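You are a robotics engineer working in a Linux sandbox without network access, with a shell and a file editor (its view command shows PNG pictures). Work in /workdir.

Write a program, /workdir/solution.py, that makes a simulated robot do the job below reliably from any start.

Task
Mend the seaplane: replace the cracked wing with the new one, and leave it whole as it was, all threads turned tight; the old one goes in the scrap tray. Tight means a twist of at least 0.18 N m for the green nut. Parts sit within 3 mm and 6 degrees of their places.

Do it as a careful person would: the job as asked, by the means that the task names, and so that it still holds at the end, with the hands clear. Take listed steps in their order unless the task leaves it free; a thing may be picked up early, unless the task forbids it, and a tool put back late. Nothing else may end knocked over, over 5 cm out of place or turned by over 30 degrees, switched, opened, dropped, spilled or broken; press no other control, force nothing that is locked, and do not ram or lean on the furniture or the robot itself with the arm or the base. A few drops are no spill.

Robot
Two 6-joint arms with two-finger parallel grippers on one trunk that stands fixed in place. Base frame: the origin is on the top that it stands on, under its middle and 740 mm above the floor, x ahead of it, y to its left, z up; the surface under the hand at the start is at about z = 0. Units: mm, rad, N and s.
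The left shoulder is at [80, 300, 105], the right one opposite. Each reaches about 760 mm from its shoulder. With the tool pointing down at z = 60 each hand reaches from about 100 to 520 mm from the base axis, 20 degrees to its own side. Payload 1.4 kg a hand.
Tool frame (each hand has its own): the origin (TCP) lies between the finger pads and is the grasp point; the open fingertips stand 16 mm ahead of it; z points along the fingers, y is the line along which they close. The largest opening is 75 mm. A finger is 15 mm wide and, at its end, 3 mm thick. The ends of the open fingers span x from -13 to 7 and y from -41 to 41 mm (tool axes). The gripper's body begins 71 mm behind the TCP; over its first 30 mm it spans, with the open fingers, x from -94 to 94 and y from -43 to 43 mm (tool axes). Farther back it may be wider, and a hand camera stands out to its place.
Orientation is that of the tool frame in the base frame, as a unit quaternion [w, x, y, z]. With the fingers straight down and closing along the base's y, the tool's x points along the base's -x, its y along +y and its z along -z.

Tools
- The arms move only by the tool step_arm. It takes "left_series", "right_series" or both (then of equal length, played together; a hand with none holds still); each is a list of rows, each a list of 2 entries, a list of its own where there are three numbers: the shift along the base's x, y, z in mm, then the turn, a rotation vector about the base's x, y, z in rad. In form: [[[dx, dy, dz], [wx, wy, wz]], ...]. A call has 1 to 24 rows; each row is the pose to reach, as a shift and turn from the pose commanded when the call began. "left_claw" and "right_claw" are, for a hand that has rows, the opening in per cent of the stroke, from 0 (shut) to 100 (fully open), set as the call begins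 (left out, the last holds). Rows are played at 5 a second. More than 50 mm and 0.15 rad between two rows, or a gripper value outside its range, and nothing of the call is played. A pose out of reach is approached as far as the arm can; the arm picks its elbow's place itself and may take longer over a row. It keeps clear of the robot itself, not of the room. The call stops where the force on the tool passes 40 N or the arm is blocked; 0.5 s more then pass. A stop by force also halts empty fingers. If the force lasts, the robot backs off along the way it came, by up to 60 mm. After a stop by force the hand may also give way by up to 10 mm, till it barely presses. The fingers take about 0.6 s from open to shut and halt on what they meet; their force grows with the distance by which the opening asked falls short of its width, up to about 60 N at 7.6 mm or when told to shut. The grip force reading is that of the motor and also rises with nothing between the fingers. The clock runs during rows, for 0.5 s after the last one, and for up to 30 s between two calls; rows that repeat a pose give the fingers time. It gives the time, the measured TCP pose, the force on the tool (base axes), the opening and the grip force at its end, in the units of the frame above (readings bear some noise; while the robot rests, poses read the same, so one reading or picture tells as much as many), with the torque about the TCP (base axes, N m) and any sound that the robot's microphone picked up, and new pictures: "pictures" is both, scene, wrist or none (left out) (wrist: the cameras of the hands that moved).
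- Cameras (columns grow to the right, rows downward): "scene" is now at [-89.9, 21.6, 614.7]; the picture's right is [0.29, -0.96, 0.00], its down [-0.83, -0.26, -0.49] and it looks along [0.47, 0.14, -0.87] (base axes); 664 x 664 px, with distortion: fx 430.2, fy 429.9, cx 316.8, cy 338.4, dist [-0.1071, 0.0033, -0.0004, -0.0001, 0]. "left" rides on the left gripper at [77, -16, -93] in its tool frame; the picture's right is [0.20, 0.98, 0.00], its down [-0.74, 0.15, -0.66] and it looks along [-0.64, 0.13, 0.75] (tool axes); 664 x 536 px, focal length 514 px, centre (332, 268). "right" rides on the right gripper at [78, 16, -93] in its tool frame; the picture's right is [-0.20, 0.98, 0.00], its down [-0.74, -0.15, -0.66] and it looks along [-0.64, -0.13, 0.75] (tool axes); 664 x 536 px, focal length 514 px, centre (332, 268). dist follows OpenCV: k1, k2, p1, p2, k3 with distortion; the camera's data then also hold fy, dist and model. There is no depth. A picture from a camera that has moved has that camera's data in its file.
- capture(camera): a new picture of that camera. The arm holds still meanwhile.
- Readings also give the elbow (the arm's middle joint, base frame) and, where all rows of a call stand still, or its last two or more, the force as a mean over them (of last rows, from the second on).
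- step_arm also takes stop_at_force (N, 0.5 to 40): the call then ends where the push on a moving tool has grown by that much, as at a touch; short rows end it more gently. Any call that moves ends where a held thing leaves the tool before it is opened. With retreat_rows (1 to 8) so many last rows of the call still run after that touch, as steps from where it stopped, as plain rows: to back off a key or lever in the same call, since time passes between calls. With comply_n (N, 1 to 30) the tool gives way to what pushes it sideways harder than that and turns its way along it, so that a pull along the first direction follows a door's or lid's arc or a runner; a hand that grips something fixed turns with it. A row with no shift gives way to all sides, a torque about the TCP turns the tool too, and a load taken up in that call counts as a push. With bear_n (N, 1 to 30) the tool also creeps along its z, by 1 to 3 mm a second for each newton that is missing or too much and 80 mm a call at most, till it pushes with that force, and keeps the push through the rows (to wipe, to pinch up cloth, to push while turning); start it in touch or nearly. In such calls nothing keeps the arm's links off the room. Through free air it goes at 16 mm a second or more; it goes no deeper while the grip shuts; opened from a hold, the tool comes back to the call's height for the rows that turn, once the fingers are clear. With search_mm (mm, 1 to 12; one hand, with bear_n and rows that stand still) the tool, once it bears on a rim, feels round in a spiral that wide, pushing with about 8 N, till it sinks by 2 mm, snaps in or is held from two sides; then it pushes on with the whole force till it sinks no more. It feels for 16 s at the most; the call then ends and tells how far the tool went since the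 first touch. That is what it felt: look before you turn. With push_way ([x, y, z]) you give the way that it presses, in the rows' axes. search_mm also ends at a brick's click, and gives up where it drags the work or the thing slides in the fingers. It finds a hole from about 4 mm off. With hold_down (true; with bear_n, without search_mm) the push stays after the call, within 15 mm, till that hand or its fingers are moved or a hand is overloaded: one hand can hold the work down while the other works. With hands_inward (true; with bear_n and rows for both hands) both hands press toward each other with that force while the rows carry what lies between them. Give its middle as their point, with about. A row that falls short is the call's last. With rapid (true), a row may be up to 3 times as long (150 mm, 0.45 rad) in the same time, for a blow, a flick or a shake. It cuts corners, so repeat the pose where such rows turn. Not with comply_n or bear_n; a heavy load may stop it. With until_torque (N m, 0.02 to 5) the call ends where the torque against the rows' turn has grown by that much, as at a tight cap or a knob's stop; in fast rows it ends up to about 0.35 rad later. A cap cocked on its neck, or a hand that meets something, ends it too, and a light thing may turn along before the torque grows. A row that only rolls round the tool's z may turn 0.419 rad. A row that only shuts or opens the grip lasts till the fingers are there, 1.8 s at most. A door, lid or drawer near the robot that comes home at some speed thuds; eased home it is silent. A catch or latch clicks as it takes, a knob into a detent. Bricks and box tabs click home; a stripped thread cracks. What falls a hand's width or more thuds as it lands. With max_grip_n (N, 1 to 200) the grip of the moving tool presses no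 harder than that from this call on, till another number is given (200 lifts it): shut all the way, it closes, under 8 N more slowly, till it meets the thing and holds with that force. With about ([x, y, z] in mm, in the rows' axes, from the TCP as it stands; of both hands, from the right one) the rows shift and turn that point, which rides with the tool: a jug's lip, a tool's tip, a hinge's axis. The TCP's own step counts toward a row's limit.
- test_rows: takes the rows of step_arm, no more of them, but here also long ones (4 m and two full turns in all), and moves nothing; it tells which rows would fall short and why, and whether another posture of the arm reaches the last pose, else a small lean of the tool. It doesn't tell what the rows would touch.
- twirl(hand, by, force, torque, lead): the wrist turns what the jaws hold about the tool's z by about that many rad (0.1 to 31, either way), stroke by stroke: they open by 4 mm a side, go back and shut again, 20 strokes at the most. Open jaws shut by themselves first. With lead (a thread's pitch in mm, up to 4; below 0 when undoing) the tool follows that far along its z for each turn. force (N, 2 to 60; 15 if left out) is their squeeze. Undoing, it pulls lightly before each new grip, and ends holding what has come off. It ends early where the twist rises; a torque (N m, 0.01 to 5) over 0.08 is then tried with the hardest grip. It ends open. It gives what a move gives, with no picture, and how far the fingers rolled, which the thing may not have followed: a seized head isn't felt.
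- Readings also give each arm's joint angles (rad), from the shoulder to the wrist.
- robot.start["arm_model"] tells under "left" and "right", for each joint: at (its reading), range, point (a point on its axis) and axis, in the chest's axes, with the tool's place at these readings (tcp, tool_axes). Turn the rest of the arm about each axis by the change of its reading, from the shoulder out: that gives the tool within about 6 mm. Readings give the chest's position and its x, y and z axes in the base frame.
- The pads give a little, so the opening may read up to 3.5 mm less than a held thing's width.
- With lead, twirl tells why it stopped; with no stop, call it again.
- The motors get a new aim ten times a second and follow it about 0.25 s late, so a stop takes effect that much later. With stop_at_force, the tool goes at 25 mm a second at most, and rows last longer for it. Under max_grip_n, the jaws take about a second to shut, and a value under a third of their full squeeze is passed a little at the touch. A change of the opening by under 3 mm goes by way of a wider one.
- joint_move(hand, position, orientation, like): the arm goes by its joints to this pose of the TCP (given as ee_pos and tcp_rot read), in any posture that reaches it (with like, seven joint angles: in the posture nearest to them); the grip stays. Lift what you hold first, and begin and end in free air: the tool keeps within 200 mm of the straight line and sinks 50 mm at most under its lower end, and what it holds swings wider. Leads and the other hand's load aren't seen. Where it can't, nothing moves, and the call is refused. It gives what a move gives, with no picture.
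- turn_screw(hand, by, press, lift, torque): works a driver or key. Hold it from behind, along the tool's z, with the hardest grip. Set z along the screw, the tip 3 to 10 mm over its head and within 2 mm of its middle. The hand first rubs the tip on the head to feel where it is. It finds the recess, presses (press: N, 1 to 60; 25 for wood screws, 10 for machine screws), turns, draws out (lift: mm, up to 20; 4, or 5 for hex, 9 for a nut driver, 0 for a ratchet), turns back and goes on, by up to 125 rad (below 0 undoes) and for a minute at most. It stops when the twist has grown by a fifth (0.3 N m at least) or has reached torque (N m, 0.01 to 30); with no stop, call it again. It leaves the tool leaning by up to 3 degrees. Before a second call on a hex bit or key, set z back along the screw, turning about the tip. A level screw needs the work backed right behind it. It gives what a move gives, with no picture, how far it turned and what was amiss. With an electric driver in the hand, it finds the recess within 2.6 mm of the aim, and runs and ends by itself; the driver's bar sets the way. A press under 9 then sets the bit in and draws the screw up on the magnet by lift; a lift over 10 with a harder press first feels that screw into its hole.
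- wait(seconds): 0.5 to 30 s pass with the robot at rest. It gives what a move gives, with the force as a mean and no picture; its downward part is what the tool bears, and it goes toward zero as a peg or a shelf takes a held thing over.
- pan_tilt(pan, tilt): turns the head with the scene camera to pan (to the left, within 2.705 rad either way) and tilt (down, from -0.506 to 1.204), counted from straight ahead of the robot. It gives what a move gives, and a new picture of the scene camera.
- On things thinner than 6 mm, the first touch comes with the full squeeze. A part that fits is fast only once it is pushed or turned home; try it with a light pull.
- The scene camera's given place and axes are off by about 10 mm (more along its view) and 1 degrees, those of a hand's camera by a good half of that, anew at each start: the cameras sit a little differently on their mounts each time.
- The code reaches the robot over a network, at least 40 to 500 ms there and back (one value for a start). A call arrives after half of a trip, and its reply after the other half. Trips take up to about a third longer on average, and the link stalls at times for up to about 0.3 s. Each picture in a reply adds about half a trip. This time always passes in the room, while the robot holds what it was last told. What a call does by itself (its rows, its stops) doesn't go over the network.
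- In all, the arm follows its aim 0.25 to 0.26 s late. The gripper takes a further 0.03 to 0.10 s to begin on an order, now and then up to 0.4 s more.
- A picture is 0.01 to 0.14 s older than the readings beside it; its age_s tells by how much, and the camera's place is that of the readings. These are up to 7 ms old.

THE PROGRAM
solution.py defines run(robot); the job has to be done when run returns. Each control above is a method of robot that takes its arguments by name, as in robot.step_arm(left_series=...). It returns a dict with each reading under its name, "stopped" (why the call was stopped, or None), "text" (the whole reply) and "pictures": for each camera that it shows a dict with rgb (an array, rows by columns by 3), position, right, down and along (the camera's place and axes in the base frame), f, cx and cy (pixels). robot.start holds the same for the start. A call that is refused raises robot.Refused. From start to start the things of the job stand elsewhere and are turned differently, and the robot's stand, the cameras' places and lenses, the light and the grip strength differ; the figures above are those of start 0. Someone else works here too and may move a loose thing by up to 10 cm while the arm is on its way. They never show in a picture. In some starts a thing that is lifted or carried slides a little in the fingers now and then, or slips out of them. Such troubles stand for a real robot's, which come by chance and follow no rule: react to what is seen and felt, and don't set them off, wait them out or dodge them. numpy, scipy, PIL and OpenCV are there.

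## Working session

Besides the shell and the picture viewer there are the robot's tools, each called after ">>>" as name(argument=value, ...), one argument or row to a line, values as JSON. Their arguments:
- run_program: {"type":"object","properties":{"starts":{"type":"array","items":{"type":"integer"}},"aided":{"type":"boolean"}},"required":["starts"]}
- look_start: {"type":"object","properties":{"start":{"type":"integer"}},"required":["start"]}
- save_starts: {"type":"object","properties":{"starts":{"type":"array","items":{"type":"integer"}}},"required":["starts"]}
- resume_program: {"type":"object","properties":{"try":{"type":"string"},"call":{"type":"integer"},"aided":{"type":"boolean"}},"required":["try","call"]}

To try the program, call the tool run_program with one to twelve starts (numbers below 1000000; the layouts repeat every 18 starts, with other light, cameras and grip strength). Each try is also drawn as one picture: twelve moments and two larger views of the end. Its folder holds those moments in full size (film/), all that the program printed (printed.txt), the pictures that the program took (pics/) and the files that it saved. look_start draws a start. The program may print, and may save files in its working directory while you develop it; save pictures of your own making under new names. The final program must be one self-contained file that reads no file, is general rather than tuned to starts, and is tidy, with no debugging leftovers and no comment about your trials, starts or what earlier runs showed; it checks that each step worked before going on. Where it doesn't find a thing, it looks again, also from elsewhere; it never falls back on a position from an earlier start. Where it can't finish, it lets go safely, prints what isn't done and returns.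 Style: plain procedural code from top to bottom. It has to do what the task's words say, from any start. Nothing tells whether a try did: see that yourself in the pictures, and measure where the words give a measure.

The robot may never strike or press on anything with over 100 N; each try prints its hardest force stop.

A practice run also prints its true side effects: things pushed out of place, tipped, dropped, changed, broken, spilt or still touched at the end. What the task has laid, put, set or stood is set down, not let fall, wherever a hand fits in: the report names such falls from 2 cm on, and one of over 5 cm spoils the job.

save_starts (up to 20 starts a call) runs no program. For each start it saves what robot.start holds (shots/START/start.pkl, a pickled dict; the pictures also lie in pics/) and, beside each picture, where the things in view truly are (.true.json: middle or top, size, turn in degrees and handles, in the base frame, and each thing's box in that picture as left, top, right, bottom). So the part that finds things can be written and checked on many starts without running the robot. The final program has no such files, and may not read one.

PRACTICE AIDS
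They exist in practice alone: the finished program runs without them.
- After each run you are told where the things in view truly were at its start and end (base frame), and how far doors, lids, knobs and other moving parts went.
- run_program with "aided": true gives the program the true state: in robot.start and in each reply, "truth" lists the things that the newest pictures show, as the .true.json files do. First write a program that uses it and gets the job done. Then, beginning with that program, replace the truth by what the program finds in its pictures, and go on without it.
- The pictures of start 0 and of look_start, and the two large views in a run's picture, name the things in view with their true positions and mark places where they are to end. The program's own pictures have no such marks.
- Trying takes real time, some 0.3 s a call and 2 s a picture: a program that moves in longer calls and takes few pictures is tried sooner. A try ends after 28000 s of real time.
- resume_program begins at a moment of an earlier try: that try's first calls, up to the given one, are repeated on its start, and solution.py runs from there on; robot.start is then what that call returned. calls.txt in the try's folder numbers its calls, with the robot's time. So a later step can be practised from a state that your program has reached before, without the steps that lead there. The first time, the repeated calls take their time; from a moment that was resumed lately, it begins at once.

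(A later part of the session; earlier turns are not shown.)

```bash
cd /workdir && wc -l src/*.py && cat src/10_head.py src/20_shapes.py
```

```text
  117 src/10_head.py
  148 src/20_shapes.py
  207 src/30_vision.py
  269 src/40_arm.py
  352 src/50_see.py
  375 src/60_carry.py
  217 src/70_nuts.py
   24 src/80_run.py
 1709 total
"""Mend the seaplane: take it apart, swap the cracked wing for the new one, build it up again.

All lengths are in mm. A pose is a 4 x 4 matrix. The plane's frame lies on the table under the
middle of the wings: x along the wings, y toward the tail, z up.
"""
from itertools import product
from types import SimpleNamespace

import cv2
import numpy as np
from scipy.optimize import least_squares
from scipy.spatial import ConvexHull
from scipy.spatial.transform import Rotation

HANDS = ('left', 'right')
SIDE = {'left': 1.0, 'right': -1.0}
DEG = np.pi / 180

job = SimpleNamespace()


class Stuck(Exception):
    """A step that could not be done."""


class Lost(Exception):
    """A part is not where it was thought to be."""


# ---------------------------------------------------------------- poses

def rx(a):
    return np.array([[1, 0, 0], [0, np.cos(a), -np.sin(a)], [0, np.sin(a), np.cos(a)]])


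def ry(a):
    return np.array([[np.cos(a), 0, np.sin(a)], [0, 1, 0], [-np.sin(a), 0, np.cos(a)]])


def rz(a):
    return np.array([[np.cos(a), -np.sin(a), 0], [np.sin(a), np.cos(a), 0], [0, 0, 1]])


def frame(R=np.eye(3), p=(0, 0, 0)):
    T = np.eye(4)
    T[:3, :3], T[:3, 3] = R, p
    return T


def at(x=0.0, y=0.0, z=0.0, yaw=0.0):
    return frame(rz(yaw), (x, y, z))


def up(T, height):
    return at(z=height) @ T


def inv(T):
    return frame(T[:3, :3].T, -T[:3, :3].T @ T[:3, 3])


def apply(T, points):
    return np.asarray(points, float) @ T[:3, :3].T + T[:3, 3]


def turn(vector):
    return cv2.Rodrigues(np.array(vector, float))[0]


def turn_of(R):
    return Rotation.from_matrix(R).as_rotvec()


def twist(v):
    return frame(turn(v[3:]), v[:3])


def untwist(T):
    return np.r_[T[:3, 3], turn_of(T[:3, :3])]


def blend(A, B, t):
    """The pose at the fraction t of the straight way from A to B."""
    R = turn(t * turn_of(B[:3, :3] @ A[:3, :3].T)) @ A[:3, :3]
    return frame(R, A[:3, 3] + t * (B[:3, 3] - A[:3, 3]))


def gap(A, B):
    """Distance and angle between two poses."""
    v = untwist(inv(A) @ B)
    return np.linalg.norm(v[:3]), np.linalg.norm(v[3:])


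def yaw_of(T):
    return np.arctan2(T[1, 0], T[0, 0])


def tilt_of(T):
    return np.arccos(min(1.0, abs(T[2, 2])))


def level(T, z):
    return at(T[0, 3], T[1, 3], z, yaw_of(T))


def wrap(angle, period=2 * np.pi):
    return (angle + period / 2) % period - period / 2


def unit(v):
    return v / np.maximum(np.linalg.norm(v, axis=-1, keepdims=True), 1e-9)


def ramp(x, zero, one):
    return np.clip((x - zero) / (one - zero), 0, 1)


# ---------------------------------------------------------------- shapes of the things

RED, YELLOW, GREEN, BLUE, WOOD, DARK, GREY, FACE, OTHER = range(9)
STUD_X, STUD_TOP = 33.0, 140.0
SEATED, FREE = 136.0, 148.0  # heights of a nut's middle, turned home and at the top of its stud


def ring(radius, corners, x=0.0, y=0.0, start=0.0):
    a = start + np.arange(corners) * 2 * np.pi / corners
    return np.c_[x + radius * np.cos(a), y + radius * np.sin(a)]


def rounded(length, width, radius, y=0.0):
    return np.array([[sx * (length / 2 - radius) + radius * np.cos(a),
                      y + sy * (width / 2 - radius) + radius * np.sin(a)]
                     for k, (sx, sy) in enumerate([(1, 1), (-1, 1), (-1, -1), (1, -1)])
                     for a in (k + np.linspace(0, 1, 5)) * np.pi / 2])


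def rectangle(x0, x1, y0, y1):
    return np.array([[x0, y0], [x1, y0], [x1, y1], [x0, y1]], float)


def prism(outline, z0, z1):
    return [[x, y, z] for z in (z0, z1) for x, y in outline]


def slab(profile, x0, x1):
    return [[x, y, z] for x in (x0, x1) for y, z in profile]


def edge_rows(a, b, step, first, second, outward):
    count = max(1, round(np.linalg.norm(b - a) / step))
    return [np.r_[a + (b - a) * (k + 0.5) / count, unit(b - a), first, second, outward] for k in range(count)]


def solid(corners, paint, bevel=0.0, step=4.0):
    """A convex piece, grown by its bevel, with points along its edges."""
    corners = np.array(corners, float)
    hull = ConvexHull(corners)
    normals, rows = hull.equations[:, :3], []
    for a, (triangle, neighbours) in enumerate(zip(hull.simplices, hull.neighbors)):
        for k, b in enumerate(neighbours):
            if b > a and normals[a] @ normals[b] < 0.9999:
                rows += edge_rows(*corners[np.delete(triangle, k)], step,
                                  normals[a], normals[b], normals[a] + normals[b])
    rows = np.array(rows)
    if bevel > 1:
        normals = np.vstack([normals, unit(rows[:, 12:15])])
    normals = np.unique(normals.round(4), axis=0)
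    planes = np.c_[normals, -(corners @ normals.T).max(0) - bevel]
    return dict(rows=rows, planes=planes, paint=paint, bevel=bevel)


def mark(points, paint, normal, outward=None):
    """A line on a face where its paint ends; without `outward`, a closed loop round a spot."""
    points, normal, rows = np.array(points, float), np.array(normal, float), []
    for k in range(len(points) if outward is None else len(points) - 1):
        a, b = points[k], points[(k + 1) % len(points)]
        rows += edge_rows(a, b, 4.0, normal, -normal,
                          unit(points.mean(0) - (a + b) / 2) if outward is None else outward)
    return dict(rows=np.array(rows), planes=None, paint=paint, bevel=0.0)


def model(pieces, tops=(), boxes=()):
    """Pieces serve the edge fit, tops (paint, height, outline) the search, boxes the planning."""
    r = np.vstack([np.c_[p['rows'], np.tile([p['paint'], p['bevel'], p['planes'] is None], (len(p['rows']), 1))]
                   for p in pieces])
    return dict(solids=[p for p in pieces if p['planes'] is not None], tops=tops, boxes=np.array(boxes, float),
                points=r[:, 0:3], tangent=r[:, 3:6], first=r[:, 6:9], second=r[:, 9:12], outward=r[:, 12:15],
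                paint=r[:, 15].astype(int), bevel=r[:, 16], flat=r[:, 17] > 0)


def hole_marks(z):
    return [mark(prism(ring(5.2, 12, x), z, z)[:12], FACE, (0, 0, 1)) for x in (-STUD_X, STUD_X)]


def wing_model(length, paint):
    pieces = [solid(prism(rounded(length - 1.4, 46.45, 19.2), -4.3, 4.3), paint, 0.7)] + hole_marks(5)
    for side in (-1, 1):
        for x, way in ((length / 2 - 40.5, 1), (length / 2 - 31.4, -1)):
            pieces.append(mark([[side * x, -22, 5], [side * x, 22, 5]], paint, (0, 0, 1), (side * way, 0, 0)))
    return model(pieces, [(paint, 4, rounded(length, 48, 20))], [(-length / 2, length / 2, -24, 24, -5, 5)])


def cabin_model():
    pieces = [solid(prism(rectangle(-45.1, 45.1, -18.85, 18.85), -15.85, 15.85), BLUE, 2.15, 3.0)] + hole_marks(18)
    pieces += [mark([[x, 21.25 * side, z] for x, z in ring(8.5, 12, middle)], BLUE, (0, side, 0))
               for middle in (-26, 0, 26) for side in (-1, 1)]
    return model(pieces, [(BLUE, 10, rectangle(-47, 47, -21, 21))], [(-47, 47, -21, 21, -18, 18)])


def nut_model():
    pieces = [solid(prism(ring(14.85, 6, start=30 * DEG), -7.45, 7.45), GREEN, 0.4, 2.5)]
    return model(pieces, [(GREEN, 3, ring(15, 12))], [(-14, 14, -14, 14, -8, 8)])


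def body_model():
    pieces = [solid(prism(rounded(102, 30.3, 8.3, 134), 73.3, 77.3), RED, 0.7),
              solid(slab([[-61.6, 37], [-61.6, 69], [145, 69], [145, 58.5], [39.5, 37]], -16.65, 16.65), WOOD, 3.2, 6.0),
              solid(slab([[117.2, 79], [134.2, 114], [145, 115.6], [150.4, 111.3], [149, 79]], -1.9, 1.9), YELLOW, 1.0),
              solid([[x, y, z] for y in (-72, -65) for x, z in ring(14.8, 12, 0, 53.2)], RED, 1.0),
              solid(prism(rectangle(-48, 48, -22, 22), 64, 72), WOOD)]
    tops = [(RED, 77, rounded(104, 32, 9, 134)), (WOOD, 70, rectangle(-20, 20, -65, 118))]
    for side in (-1, 1):
        pieces.append(solid(slab([[-67.85, 16.9], [94.25, 16.9], [73.9, 1.9], [-49.8, 1.9], [-67.85, 16.2]],
                                 side * 45.15, side * 67.05), BLUE, 1.9, 5.0))
        tops.append((BLUE, 17, rectangle(side * 43, side * 69, -70, 96)))
    boxes = [(-69, 69, -70, 96, 0, 19), (-50, 50, -34, 70, 0, 50), (-20, 20, -65, 150, 30, 72),
             (-50, 50, -24, 24, 60, 72), (-52, 52, 118, 150, 70, 78), (-3, 3, 116, 152, 78, 118),
             (-40, 40, -86, -65, 30, 76), (-37, -29, -4, 4, 72, STUD_TOP), (29, 37, -4, 4, 72, STUD_TOP)]
    return model(pieces, tops, boxes)


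def finger_model(side):
    """One finger in the tool frame, its pad at y = 0."""
    cuts = [[[5.9, 0, 16], [5.89, 2.76, 16], [-4.76, 0, 15.9], [-3.76, 1.5, 15.9]],
            [[5.9, 0, -11], [5.89, 7.57, -11], [-14.9, 0, 5.54], [-13.9, 1.5, 5.54]],
            [[5.9, 2.35, -50], [5.89, 23.85, -50], [-65.5, 3.27, -50], [-64.5, 4.77, -50]]]
    cuts = np.array(cuts) * [1, side, 1]
    finger = model([solid(np.vstack(cuts[k:k + 2]), DARK, step=2.0) for k in (0, 1)])
    finger['first'][finger['points'][:, 2] < -44] = 0
    return finger


BODY, CABIN, NUT = body_model(), cabin_model(), nut_model()
RED_WING, YELLOW_WING = wing_model(270, RED), wing_model(240, YELLOW)
FINGERS = {side: finger_model(side) for side in (-1, 1)}
TRAY = dict(tops=[(GREY, 19, rounded(320, 110, 10))],
            boxes=np.array([(-160, 160, -55, -52, 0, 28), (-160, 160, 52, 55, 0, 28), (-160, 160, -55, 55, 0, 4),
                            (-160, -157, -55, 55, 0, 28), (157, 160, -55, 55, 0, 28)], float))
LEAFLET = dict(tops=[(OTHER, 0, rectangle(0, 30, -210, 210))],
               boxes=np.array([(0.25 * z, 200, -210, 210, z, z + 30) for z in range(0, 265, 30)], float))
REST = dict(boxes=np.array([(-91, 91, -32, 32, 0, 14)], float))
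POLE = dict(boxes=np.array([(-55, 55, -55, 55, 0, 40), (-35, 35, -35, 35, 0, 700),
                            (20, 100, 200, 400, 0, 10), (20, 100, -400, -200, 0, 10),
                            (15, 110, 255, 345, 0, 150), (15, 110, -345, -255, 0, 150)], float))
SHAPES = {'body': BODY, 'cracked wing': RED_WING, 'new wing': RED_WING, 'cabin': CABIN, 'yellow wing': YELLOW_WING,
          'first nut': NUT, 'second nut': NUT, 'tray': TRAY, 'leaflet': LEAFLET, 'rest': REST, 'robot': POLE}

NUTS = ('first nut', 'second nut')
THICKNESS = {'cracked wing': 48, 'new wing': 48, 'yellow wing': 48, 'cabin': 42, 'first nut': 27, 'second nut': 27}

# Each part's place in the plane's frame.
PLACES = {'body': at(), 'cracked wing': at(z=77), 'new wing': at(z=77), 'cabin': at(z=100), 'yellow wing': at(z=123),
          'first nut': at(-STUD_X, 0, 136), 'second nut': at(STUD_X, 0, 136)}
```

```bash
cd /workdir && cat src/30_vision.py
```

```text
# ---------------------------------------------------------------- pictures

def make_view(picture):
    """A picture with its lens and, for each paint, how much each pixel looks like it."""
    rgb = np.asarray(picture['rgb'], np.float32) / 255
    hue, sat, val = cv2.split(cv2.cvtColor(cv2.GaussianBlur(rgb, (0, 0), 0.6), cv2.COLOR_RGB2HSV))
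    hue = (hue + 60) % 360 - 60
    lit = ramp(val, 0.07, 0.14)
    greenish = ramp(hue - 11 * ramp(val, 0.4, 0.75), 51, 56)
    paint = {RED: ramp(hue, -25, -14) * ramp(hue, 22, 17) * ramp(sat + 0.12 * ramp(hue, 10, 4), 0.45, 0.58) * lit,
             YELLOW: ramp(hue + 8 * ramp(sat, 0.6, 0.72), 36, 41) * (1 - greenish) * ramp(sat, 0.38, 0.48)
             * ramp(val, 0.2, 0.3),
             GREEN: greenish * ramp(hue, 160, 140) * lit
             * ramp(sat + 0.19 * ramp(hue, 80, 100) * ramp(val, 0.6, 0.45), 0.28, 0.36),
             BLUE: ramp(hue, 208, 215) * ramp(hue, 262, 245) * ramp(sat, 0.29, 0.38) * lit,
             WOOD: ramp(hue, 16, 21) * ramp(hue, 44, 40) * ramp(sat, 0.28, 0.35) * ramp(sat, 0.8, 0.7)
             * ramp(val, 0.18, 0.26),
             DARK: ramp(val, 0.42, 0.30) * ramp(sat * val, 0.16, 0.10)}
    u, _, vt = np.linalg.svd(np.array([picture['right'], picture['down'], picture['along']], float).T)
    return dict(rgb=rgb, paint=paint, pose=frame(u @ vt, picture['position']), fingers=[],
                focal=np.array([picture['f'], picture.get('fy', picture['f'])]),
                centre=np.array([picture['cx'], picture['cy']]) - 0.5,
                lens=np.array(picture.get('dist', np.zeros(5)), float))


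def project(view, points):
    """Pixels of points that are given in the camera's frame."""
    xy = points[..., :2] / np.maximum(points[..., 2:], 5)
    k1, k2, p1, p2, k3 = view['lens']
    if k1:
        x, y = xy[..., 0], xy[..., 1]
        r = np.minimum(x * x + y * y, 2.5)
        g = 1 + r * (k1 + r * (k2 + r * k3))
        xy = np.stack([x * g + 2 * p1 * x * y + p2 * (r + 2 * x * x),
                       y * g + p1 * (r + 2 * y * y) + 2 * p2 * x * y], -1)
    return xy * view['focal'] + view['centre']


def paint_table(view):
    """Add to a picture of the whole table the paints OTHER (all but bare table) and GREY (the tray's)."""
    rgb = cv2.GaussianBlur(view['rgb'], (0, 0), 1.2)
    total = rgb.sum(2) + 0.05
    tint = np.dstack([(rgb[..., 2] - rgb[..., 0]) / total, (3 * rgb[..., 1] - rgb.sum(2)) / total, total])
    x, y = np.meshgrid(np.arange(120, 460, 10), np.arange(-400, 400, 10))
    pixels = project(view, apply(inv(view['pose']), np.c_[x.ravel(), y.ravel(), 0 * x.ravel()])).astype(int)
    pixels = pixels[((pixels >= 0) & (pixels < rgb.shape[1::-1])).all(1)]
    samples = tint[pixels[:, 1], pixels[:, 0]]
    blue, green, light = np.median(samples[samples[:, 0] > np.percentile(samples[:, 0], 30)], axis=0)
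    view['paint'][OTHER] = 1 - (ramp(tint[..., 0] - blue, -0.055, -0.04) * ramp(tint[..., 0] - blue, 0.10, 0.07)
                                * ramp(np.abs(tint[..., 1] - green), 0.06, 0.04) * ramp(total / light, 0.35, 0.5))
    view['paint'][GREY] = (np.maximum(view['paint'][OTHER], ramp(total / light, 0.7, 0.6))
                           * ramp(total / light, 0.9, 0.7) * ramp(np.ptp(rgb, axis=2), 0.16, 0.10))


def cast(things, rays):
    """Depth and paint of the first solid on each ray; things are (model, pose in the camera's frame)."""
    depth, paint = np.full(len(rays), np.inf), np.full(len(rays), -1)
    for shape, T in things:
        ways, eye = rays @ T[:3, :3], inv(T)[:3, 3]
        for piece in shape['solids']:
            slope = ways @ piece['planes'][:, :3].T
            slope[np.abs(slope) < 1e-9] = 1e-9
            t = -(piece['planes'][:, :3] @ eye + piece['planes'][:, 3]) / slope
            enter, leave = np.where(slope < 0, t, 0).max(1), np.where(slope > 0, t, np.inf).min(1)
            hit = (enter < leave) & (enter < depth)
            depth[hit], paint[hit] = enter[hit], piece['paint']
    return depth, paint


def outline(view, shape, T, things):
    """The edge points of a shape at T that should show: in its frame, as pixels, their normals, paints."""
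    sight = unit(shape['points'] - inv(T)[:3, 3])
    a, b = (shape['first'] * sight).sum(1), (shape['second'] * sight).sum(1)
    k = np.nonzero(np.where(shape['flat'], a < -0.2, a * b < 0))[0]
    out = unit(np.cross(sight[k], shape['tangent'][k]))
    out *= np.sign((out * shape['outward'][k]).sum(1))[:, None]
    points = shape['points'][k] + out * shape['bevel'][k, None]
    seen, out = apply(T, points), out @ T[:3, :3].T
    pixels = project(view, seen)
    ok = ((seen[:, 2] > 20) & (pixels > 4).all(1) & (pixels < np.array(view['rgb'].shape[1::-1]) - 5).all(1)
          & (np.abs(seen[:, :2]).max(1) < 1.1 * seen[:, 2]))
    k, points, seen, out, pixels = k[ok], points[ok], seen[ok], out[ok], pixels[ok]
    run = unit(project(view, seen + 0.5 * shape['tangent'][k] @ T[:3, :3].T) - pixels)
    normals = np.c_[run[:, 1], -run[:, 0]]
    normals *= np.sign((normals * (project(view, seen + 0.5 * out) - pixels)).sum(1))[:, None]
    aside = out * (2.2 * seen[:, 2:] / view['focal'][0])
    depth, paint = cast(things, unit(np.vstack([seen - aside, seen + aside])))
    depth, paint = depth.reshape(2, -1) - np.linalg.norm(seen, axis=1), paint.reshape(2, -1)
    own, slack = shape['paint'][k], 3 + 4 * np.linalg.norm(aside, axis=1)
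    ok = np.where(shape['flat'][k], (np.abs(depth) < slack).all(0),
                  (paint[0] == own) & (paint[1] != own) & (depth[0] > -12 - slack) & (depth[1] > -slack))
    return points[ok], pixels[ok], normals[ok], own[ok]


def profiles(image, pixels, normals, steps):
    q = (pixels[:, None] + normals[:, None] * steps[..., None]).astype(np.float32)
    return cv2.remap(image, q[..., 0], q[..., 1], cv2.INTER_LINEAR, borderMode=cv2.BORDER_REPLICATE)


def find_edges(view, pixels, normals, paints, reach):
    """Where along each normal the paint ends, to a fraction of a pixel, and whether it clearly does."""
    steps = np.arange(-reach - 3.0, reach + 4)[None]
    inside = np.zeros((len(pixels), steps.size))
    for paint in np.unique(paints):
        k = paints == paint
        if paint in view['paint']:
            inside[k] = profiles(view['paint'][paint], pixels[k], normals[k], steps)
        else:
            bright = profiles(view['rgb'], pixels[k], normals[k], steps).max(2)
            bright = ramp(bright / np.maximum(np.percentile(bright, 80, axis=1)[:, None], 0.05), 0.6, 0.9)
            inside[k] = bright if paint == FACE else 1 - bright
    n = 2 * reach + 1
    score = sum(inside[:, i:n + i] - inside[:, i + 4:n + i + 4] for i in range(3)) / 3
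    best = (score - 0.25 * np.abs(steps[:, 3:-3]) / reach).argmax(1)
    offset = best - float(reach)
    for _ in range(2):
        colour = profiles(view['rgb'], pixels, normals, offset[:, None] + np.arange(-3, 3.1, 0.5))
        beyond = colour[:, -3:].mean(1)
        step = colour[:, :3].mean(1) - beyond
        share = ((colour[:, 2:-2] - beyond[:, None]) * step[:, None]).sum(2)
        offset += 0.5 * np.clip(share / np.maximum((step * step).sum(1), 1e-4)[:, None], 0, 1).sum(1) - 2.25
    ok = ((score[np.arange(len(best)), best] > 0.5) & (np.linalg.norm(step, axis=1) > 0.08)
          & (np.abs(offset - best + reach) < 2.2))
    return pixels + normals * offset[:, None], ok


def fit(view, group, guess, spread, others=(), reach=12, prior=None):
    """Fit a rigid group of (model, place in the group) to the picture's edges.

    `spread` is how far (mm and rad, in the group's axes) it may lie from `prior`, by default the guess.
    `others` are (model, pose) that may hide it. Gives the pose, the number of edge points
    that agree, their share of those that should show, and the pose's uncertainty.
    """
    camera = inv(view['pose'])
    T, T0 = camera @ guess, camera @ (guess if prior is None else prior)
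    fixed = [(shape, camera @ X) for shape, X in others] + view['fingers']
    stiff = np.diag(1 / np.array(spread, float) ** 2)
    reaches = [int(reach)]
    while reaches[-1] > 3:
        reaches.append(max(3, int(reaches[-1] * 0.65)))
    for width in [reaches[0]] + reaches + [3]:
        things = [(shape, T @ X) for shape, X in group] + fixed
        found = [outline(view, shape, T @ X, things) for shape, X in group]
        points = np.vstack([apply(X, f[0]) for f, (_, X) in zip(found, group)])
        pixels, normals, paints = (np.concatenate([f[i] for f in found]) for i in (1, 2, 3))
        expected = len(points)
        if expected < 8:
            return SimpleNamespace(pose=guess, count=0, share=0.0, expected=expected, doubt=np.array(spread))
        pixels, ok = find_edges(view, pixels, normals, paints, width)
        points, pixels, normals = points[ok], pixels[ok], normals[ok]
        scale = max(0.7, width / 4)
        for _ in range(4):
            seen = apply(T, points)
            here = project(view, seen)
            miss = ((here - pixels) * normals).sum(1)
            slope = np.stack([((project(view, seen + 0.01 * axis) - here) * normals).sum(1) * 100
                              for axis in T[:3, :3].T], 1)
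            J = np.c_[slope, np.cross(points, slope)]
            weight = 1 / (1 + (miss / scale) ** 2) / (2.2 * scale) ** 2
            H = J.T @ (J * weight[:, None]) + stiff
            T = T @ twist(-np.linalg.solve(H, J.T @ (weight * miss) + stiff @ untwist(inv(T0) @ T)))
    count = int((np.abs(miss) < 1.3).sum())
    return SimpleNamespace(pose=view['pose'] @ T, count=count, share=count / expected, expected=expected,
                           doubt=np.sqrt(np.diag(np.linalg.inv(H))))


CELL = 2.5
AREA = (-20.0, 760.0, -620.0, 620.0)


def from_above(view, image, z, outside=0.0):
    """An image laid onto the level z, in cells of the table's area (rows along y, columns along x)."""
    x, y = np.meshgrid(np.arange(AREA[0], AREA[1], CELL), np.arange(AREA[2], AREA[3], CELL))
    seen = apply(inv(view['pose']), np.stack([x, y, np.full(x.shape, z)], -1))
    pixels = project(view, seen).astype(np.float32)
    pixels[(seen[..., 2] < 20) | (np.abs(seen[..., :2]).max(-1) > 1.2 * seen[..., 2])] = -10
    return cv2.remap(image.astype(np.float32), pixels[..., 0], pixels[..., 1], cv2.INTER_LINEAR,
                     borderValue=outside)


def stencil(polygon, yaw, size):
    """A polygon as a filter: +1 in all on its inside, -1 in all on a band round it."""
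    inside = np.zeros((2 * size + 1, 2 * size + 1), np.uint8)
    cv2.fillPoly(inside, [np.round((polygon @ rz(yaw)[:2, :2].T / CELL + size) * 16).astype(np.int32)], 1, shift=4)
    band = cv2.dilate(inside, np.ones((9, 9), np.uint8)) - cv2.dilate(inside, np.ones((5, 5), np.uint8))
    return (inside / inside.sum() - 0.7 * band / band.sum()).astype(np.float32)


def search(view, tops, z, yaws, near=None, within=150.0, count=4):
    """The level poses at the height z where the painted tops show best, as (score, pose)."""
    layers = [from_above(view, view['paint'][paint], z + height) for paint, height, _ in tops]
    size = int(max(np.linalg.norm(polygon, axis=1).max() for _, _, polygon in tops) / CELL) + 6
    scores = np.array([sum(cv2.filter2D(layer, -1, stencil(top[2], yaw, size), borderType=cv2.BORDER_CONSTANT)
                           for layer, top in zip(layers, tops)) for yaw in yaws]) / len(tops)
    best, which = scores.max(0), scores.argmax(0)
    x, y = np.meshgrid(np.arange(AREA[0], AREA[1], CELL), np.arange(AREA[2], AREA[3], CELL))
    if near is not None:
        best[np.hypot(x - near[0], y - near[1]) > within] = -1
    found = []
    for _ in range(count):
        k = np.unravel_index(best.argmax(), best.shape)
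        if best[k] > 0.2:
            found.append((float(best[k]), at(x[k], y[k], z, yaws[which[k]])))
        best[np.hypot(x - x[k], y - y[k]) < 25] = -1
    return found
```

```bash
cd /workdir && cat src/40_arm.py
```

```text
# ---------------------------------------------------------------- the arms' geometry

LOWEST = np.radians([-140, -88, -88, -176, -88, -118])
HIGHEST = np.radians([140, 118, 85, -2, 88, 118])
DOWN = np.diag([-1.0, 1.0, -1.0])
WRIST_TO_TCP = np.array([44, 0, 166.3])
UPPER_ARM, FOREARM = 264.03, np.array([245.0, 0, 60])
PLAY = 0.11 * DEG  # the first joint's backlash
FRICTION = np.radians([0.26, 0.22, 0.28, 0.3, 0.2, 0.18])  # by how much each joint trails its command
OPEN = 75.0


def foot(hand):
    return np.array([60, 300 * SIDE[hand], 0.0])


def tool_pose(hand, a):
    """The tool's pose at these joint angles."""
    pitch = np.cumsum(a[1:4])
    wrist = [20, 0, 105] + ry(pitch[0]) @ [0, 0, UPPER_ARM] + ry(pitch[1]) @ FOREARM + ry(pitch[2]) @ [0, 0, -74]
    R = rz(a[0]) @ ry(pitch[2]) @ rx(a[4]) @ rz(a[5]) @ DOWN
    return frame(R, foot(hand) + rz(a[0]) @ wrist + R @ WRIST_TO_TCP)


def joints(hand, T):
    """The joint angles for a pose of the tool; beyond its reach the arm is stretched."""
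    wrist = T[:3, 3] - T[:3, :3] @ WRIST_TO_TCP - foot(hand)
    swing = np.arctan2(wrist[1], wrist[0])
    M = rz(-swing) @ T[:3, :3] @ DOWN
    pitch = np.arctan2(M[0, 2], M[2, 2])
    x, z = np.hypot(*wrist[:2]) - 20 + 74 * np.sin(pitch), wrist[2] - 105 + 74 * np.cos(pitch)
    upper, fore, far = UPPER_ARM, np.linalg.norm(FOREARM), np.hypot(x, z)
    shoulder = np.arctan2(x, z) - np.arccos(np.clip((upper ** 2 + far ** 2 - fore ** 2) / (2 * upper * far), -1, 1))
    elbow = (np.arccos(np.clip((far ** 2 - upper ** 2 - fore ** 2) / (2 * upper * fore), -1, 1))
             - np.arctan2(FOREARM[0], FOREARM[2]))
    return np.array([swing, shoulder, elbow, pitch - shoulder - elbow,
                     np.arcsin(np.clip(-M[1, 2], -1, 1)), np.arctan2(M[1, 0], M[1, 1])])


def bend(a, offsets):
    """What the true joint angles have more than the motors read: offsets and the wrist's sag."""
    return offsets - 0.6 * DEG * np.array([0, 0, 0, np.sin(a[1:4].sum()), np.sin(a[4]), 0])


def motor_angles(hand, T):
    arm = job.arm[hand]
    a = joints(hand, inv(arm.stand) @ T)
    return a - bend(a, arm.offsets)


def true_pose(hand, a):
    arm = job.arm[hand]
    return arm.stand @ tool_pose(hand, a + bend(a, arm.offsets))


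def spare(hand, T):
    """How far the joints stay from their stops at a pose (rad)."""
    a = motor_angles(hand, T)
    return min((a - LOWEST).min(), (HIGHEST - a).min(), a[2] + 60 * DEG)


def where(hand):
    return true_pose(hand, job.arm[hand].angles)


def aimed(hand):
    return true_pose(hand, job.arm[hand].aim)


def hand_points(width):
    """Points on the fingers and the gripper's body (tool frame), and the room that each needs."""
    points = []
    for z, back, thick in ((16, -5, 3), (6, -15, 5), (-8, -28, 8), (-22, -40, 14), (-38, -55, 20), (-55, -70, 25)):
        for side in (-1, 1):
            points += [[x, side * (width / 2 + 4), z] for x in np.linspace(back, 6, 2 + int(-back / 14))]
            points += [[6, side * (width / 2 + thick), z], [6, side * width / 2, z]]
    points += [[x, y, z] for x in np.linspace(-94, 94, 13) for y in np.linspace(-45, 45, 7) for z in (-71, -110)]
    points += [[x, y, -160] for x in (-100, -44, 20, 94) for y in (-55, 0, 55)]
    points = np.array(points)
    return points, 10 * ramp(points[:, 2], 0, -50)


def shape_points(shape):
    return np.array([[x, y, z] for x0, x1, y0, y1, z0, z1 in shape['boxes']
                     for x in np.linspace(x0, x1, 2 + int((x1 - x0) / 12)) for y in (y0, 0, y1) for z in (z0, z1)])


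def distance(points, but=()):
    """Each point's distance from the nearest known thing."""
    nearest = np.full(len(points), 1000.0)
    for name, pose in job.pose.items():
        if name not in but:
            local, boxes = apply(inv(pose), points)[:, None], SHAPES[name]['boxes']
            beyond = np.maximum(boxes[:, 0::2] - local, local - boxes[:, 1::2])
            nearest = np.minimum(nearest, (np.linalg.norm(np.maximum(beyond, 0), axis=2)
                                           + np.minimum(beyond.max(2), 0)).min(1))
    return nearest


def clearance(T, points, need=0.0, but=()):
    """The least room that points of the tool frame have to spare at the pose T."""
    points = apply(T, points)
    return (np.minimum(distance(points, but), points[:, 2]) - need).min()


# ---------------------------------------------------------------- moving

def take_in(reply):
    """Note a reply's readings."""
    job.now = reply
    for hand in HANDS:
        arm, side = job.arm[hand], SIDE[hand]
        q, (w, x, y, z) = reply[hand + '_joint angles'], reply[hand + '_tcp_rot']
        by_joints = tool_pose(hand, np.array([-side * q[0], q[1], q[3] - np.pi / 2, q[4] - np.pi / 2,
                                              side * (q[5] - np.pi / 2), side * q[6]]))
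        read = blend(frame(Rotation.from_quat([x, y, z, w]).as_matrix()), by_joints, 0.5)
        read[:3, 3] = reply[hand + '_ee_pos']
        angles = joints(hand, read)
        angles[0] = np.clip(arm.angles[0], angles[0] - PLAY, angles[0] + PLAY)
        arm.angles, arm.width = angles, reply[hand + '_grip_width']
    return reply


def order(tool, **how):
    return take_in(getattr(job.robot, tool)(**how))


def next_rows(hand, path, longest):
    """Take the rows for one call off the front of a path of motor angles.

    Each joint is sent a little ahead of its aim, against its friction.
    """
    arm, rows = job.arm[hand], []
    start = last = tool_pose(hand, arm.aim + arm.ahead)
    while path and len(rows) < 24 and gap(start, last)[1] < 2.6:
        step = path[0] - arm.aim
        ahead = arm.ahead + ramp(np.abs(step), 0, 0.08 * DEG) * (FRICTION * np.sign(step) - arm.ahead)
        T = tool_pose(hand, path[0] + ahead)
        far, angle = gap(last, T)
        if far > 45 or angle > longest:
            path.insert(0, arm.aim + step / 2)
            continue
        rows.append([(T[:3, 3] - start[:3, 3]).tolist(), turn_of(T[:3, :3] @ start[:3, :3].T).tolist()])
        arm.aim, arm.ahead, last = path.pop(0), ahead, T
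    return rows


def play_rows(hand, path, width=None, touching=False, look=False, **how):
    """Move through a list of motor angles, one a row; gives why it stopped early, if it did.

    In free air the next move sets out from where the arm came to rest. While it is `touching`,
    the aim stays as it is, so that the arm presses no harder from call to call.
    """
    arm, path, stopped = job.arm[hand], list(path), None
    if width is not None:
        how[hand + '_claw'] = float(np.clip(100 * width / OPEN, 0, 100))
    while path and not stopped:
        how[hand + '_series'] = next_rows(hand, path, 0.44 if how.get('rapid') else 0.147)
        stopped = order('step_arm', pictures='wrist' if look and not path else 'none', **how)['stopped']
        if arm.load and arm.width < THICKNESS[arm.load] - 6:
            raise Lost(arm.load)
    if stopped:
        arm.aim, arm.ahead = arm.angles, np.zeros(6)
    elif not touching:
        arm.aim, arm.ahead = arm.angles, np.clip(arm.ahead + 0.6 * (arm.aim - arm.angles), -DEG, DEG)
    return stopped


def glide(hand, goal, step=20.0, look=False, **how):
    """Take the tool straight to a pose."""
    here = aimed(hand)
    far, angle = gap(here, goal)
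    count = int(max(far / step, angle / 0.1)) + 1
    path = [motor_angles(hand, blend(here, goal, (k + 1) / count)) for k in range(count)]
    return play_rows(hand, path + path[-1:] * look, look=look, **how)


def settle(hand, goal, within=0.7, tries=6):
    """Correct until the tool has come to a pose, against the joints' friction."""
    for _ in range(tries):
        far, angle = gap(where(hand), goal)
        if far < within and angle < within * 0.7 * DEG:
            return True
        if glide(hand, goal, 8.0):
            break
    return False


def set_jaws(hand, width, **how):
    return play_rows(hand, [job.arm[hand].aim] * 3, width, **how)


def swing_path(hand, corners):
    """Motor angles in short steps through the given ones."""
    path = []
    for a, b in zip(corners, corners[1:]):
        poses = [tool_pose(hand, a + (b - a) * t) for t in np.linspace(0, 1, 9)]
        far, angle = 8 * np.max([gap(A, B) for A, B in zip(poses, poses[1:])], axis=0)
        count = int(max(far / 25, angle / 0.1)) + 1
        path += [a + (b - a) * (k + 1) / count for k in range(count)]
    return path


def raised(hand, T, rise):
    """A pose above T, leaning outward where the wrist could not follow otherwise."""
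    T, swing = up(T, rise), motor_angles(hand, T)[0]
    for _ in range(25):
        if motor_angles(hand, T)[3] < HIGHEST[3] - 3 * DEG:
            break
        T = frame(rz(swing) @ ry(-2 * DEG) @ rz(-swing) @ T[:3, :3], T[:3, 3])
    return T


def back_off(hand, rise):
    glide(hand, raised(hand, where(hand), rise), 12.0)


def routes(hand, goal):
    """Ways to a pose as lists of motor angles, the short ones first: up and away from the robot, across, in again."""
    def corner(T, rise, out, forward):
        swing = motor_angles(hand, T)[0]
        return motor_angles(hand, raised(hand, at(forward + out * np.cos(swing), out * np.sin(swing)) @ T, rise))

    detours = [(rise, *away) for rise in (0, 35, 75, 125, 185) for away in ((0, 0), (70, 0), (0, 70))]
    firsts = {detour: [corner(aimed(hand), *detour)] * any(detour) for detour in detours}
    lasts = {detour: [corner(goal, *detour)] * any(detour) for detour in detours}
    for first, last in sorted(product(detours, detours), key=np.sum):
        yield swing_path(hand, [job.arm[hand].aim] + firsts[first] + lasts[last] + [motor_angles(hand, goal)])


def travel(hand, goal, width=None, look=False):
    """Take the tool, with what it holds, to a pose in free air, over the things on the table."""
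    arm, here = job.arm[hand], where(hand)
    for other in HANDS:
        if other != hand:
            park(other)
    arm.parked = False
    points, need = hand_points(max(arm.width, width or 0))
    if arm.load:
        carried = apply(arm.grip, shape_points(SHAPES[arm.load]))
        points, need = np.vstack([points, carried]), np.r_[need, np.zeros(len(carried))]
    room = [clearance(T, points, need, [arm.load]) for T in (here, goal)]
    best, most = None, -15.0
    for path in routes(hand, goal):
        worst = 0.0
        for a in path[:-1]:
            T = true_pose(hand, a)
            wanted = min(25, room[0] - 1 + 0.2 * gap(T, here)[0], room[1] - 1 + 0.2 * gap(T, goal)[0])
            worst = min(worst, clearance(T, points, need, [arm.load]) - wanted)
            if worst <= most:
                break
        if worst > most:
            best, most = path, worst
        if most == 0:
            break
    if best is None:
        raise Stuck(f'the {hand} hand has no free way')
    return play_rows(hand, best + best[-1:] * look, width, look=look)


def park(hand):
    """Fold the arm away to its own side."""
    if not job.arm[hand].parked:
        for arm in job.arm.values():
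            arm.parked = True
        travel(hand, true_pose(hand, np.radians([75 * SIDE[hand], -35, 20, -25, 0, 0])))
        job.arm[hand].parked = True
```

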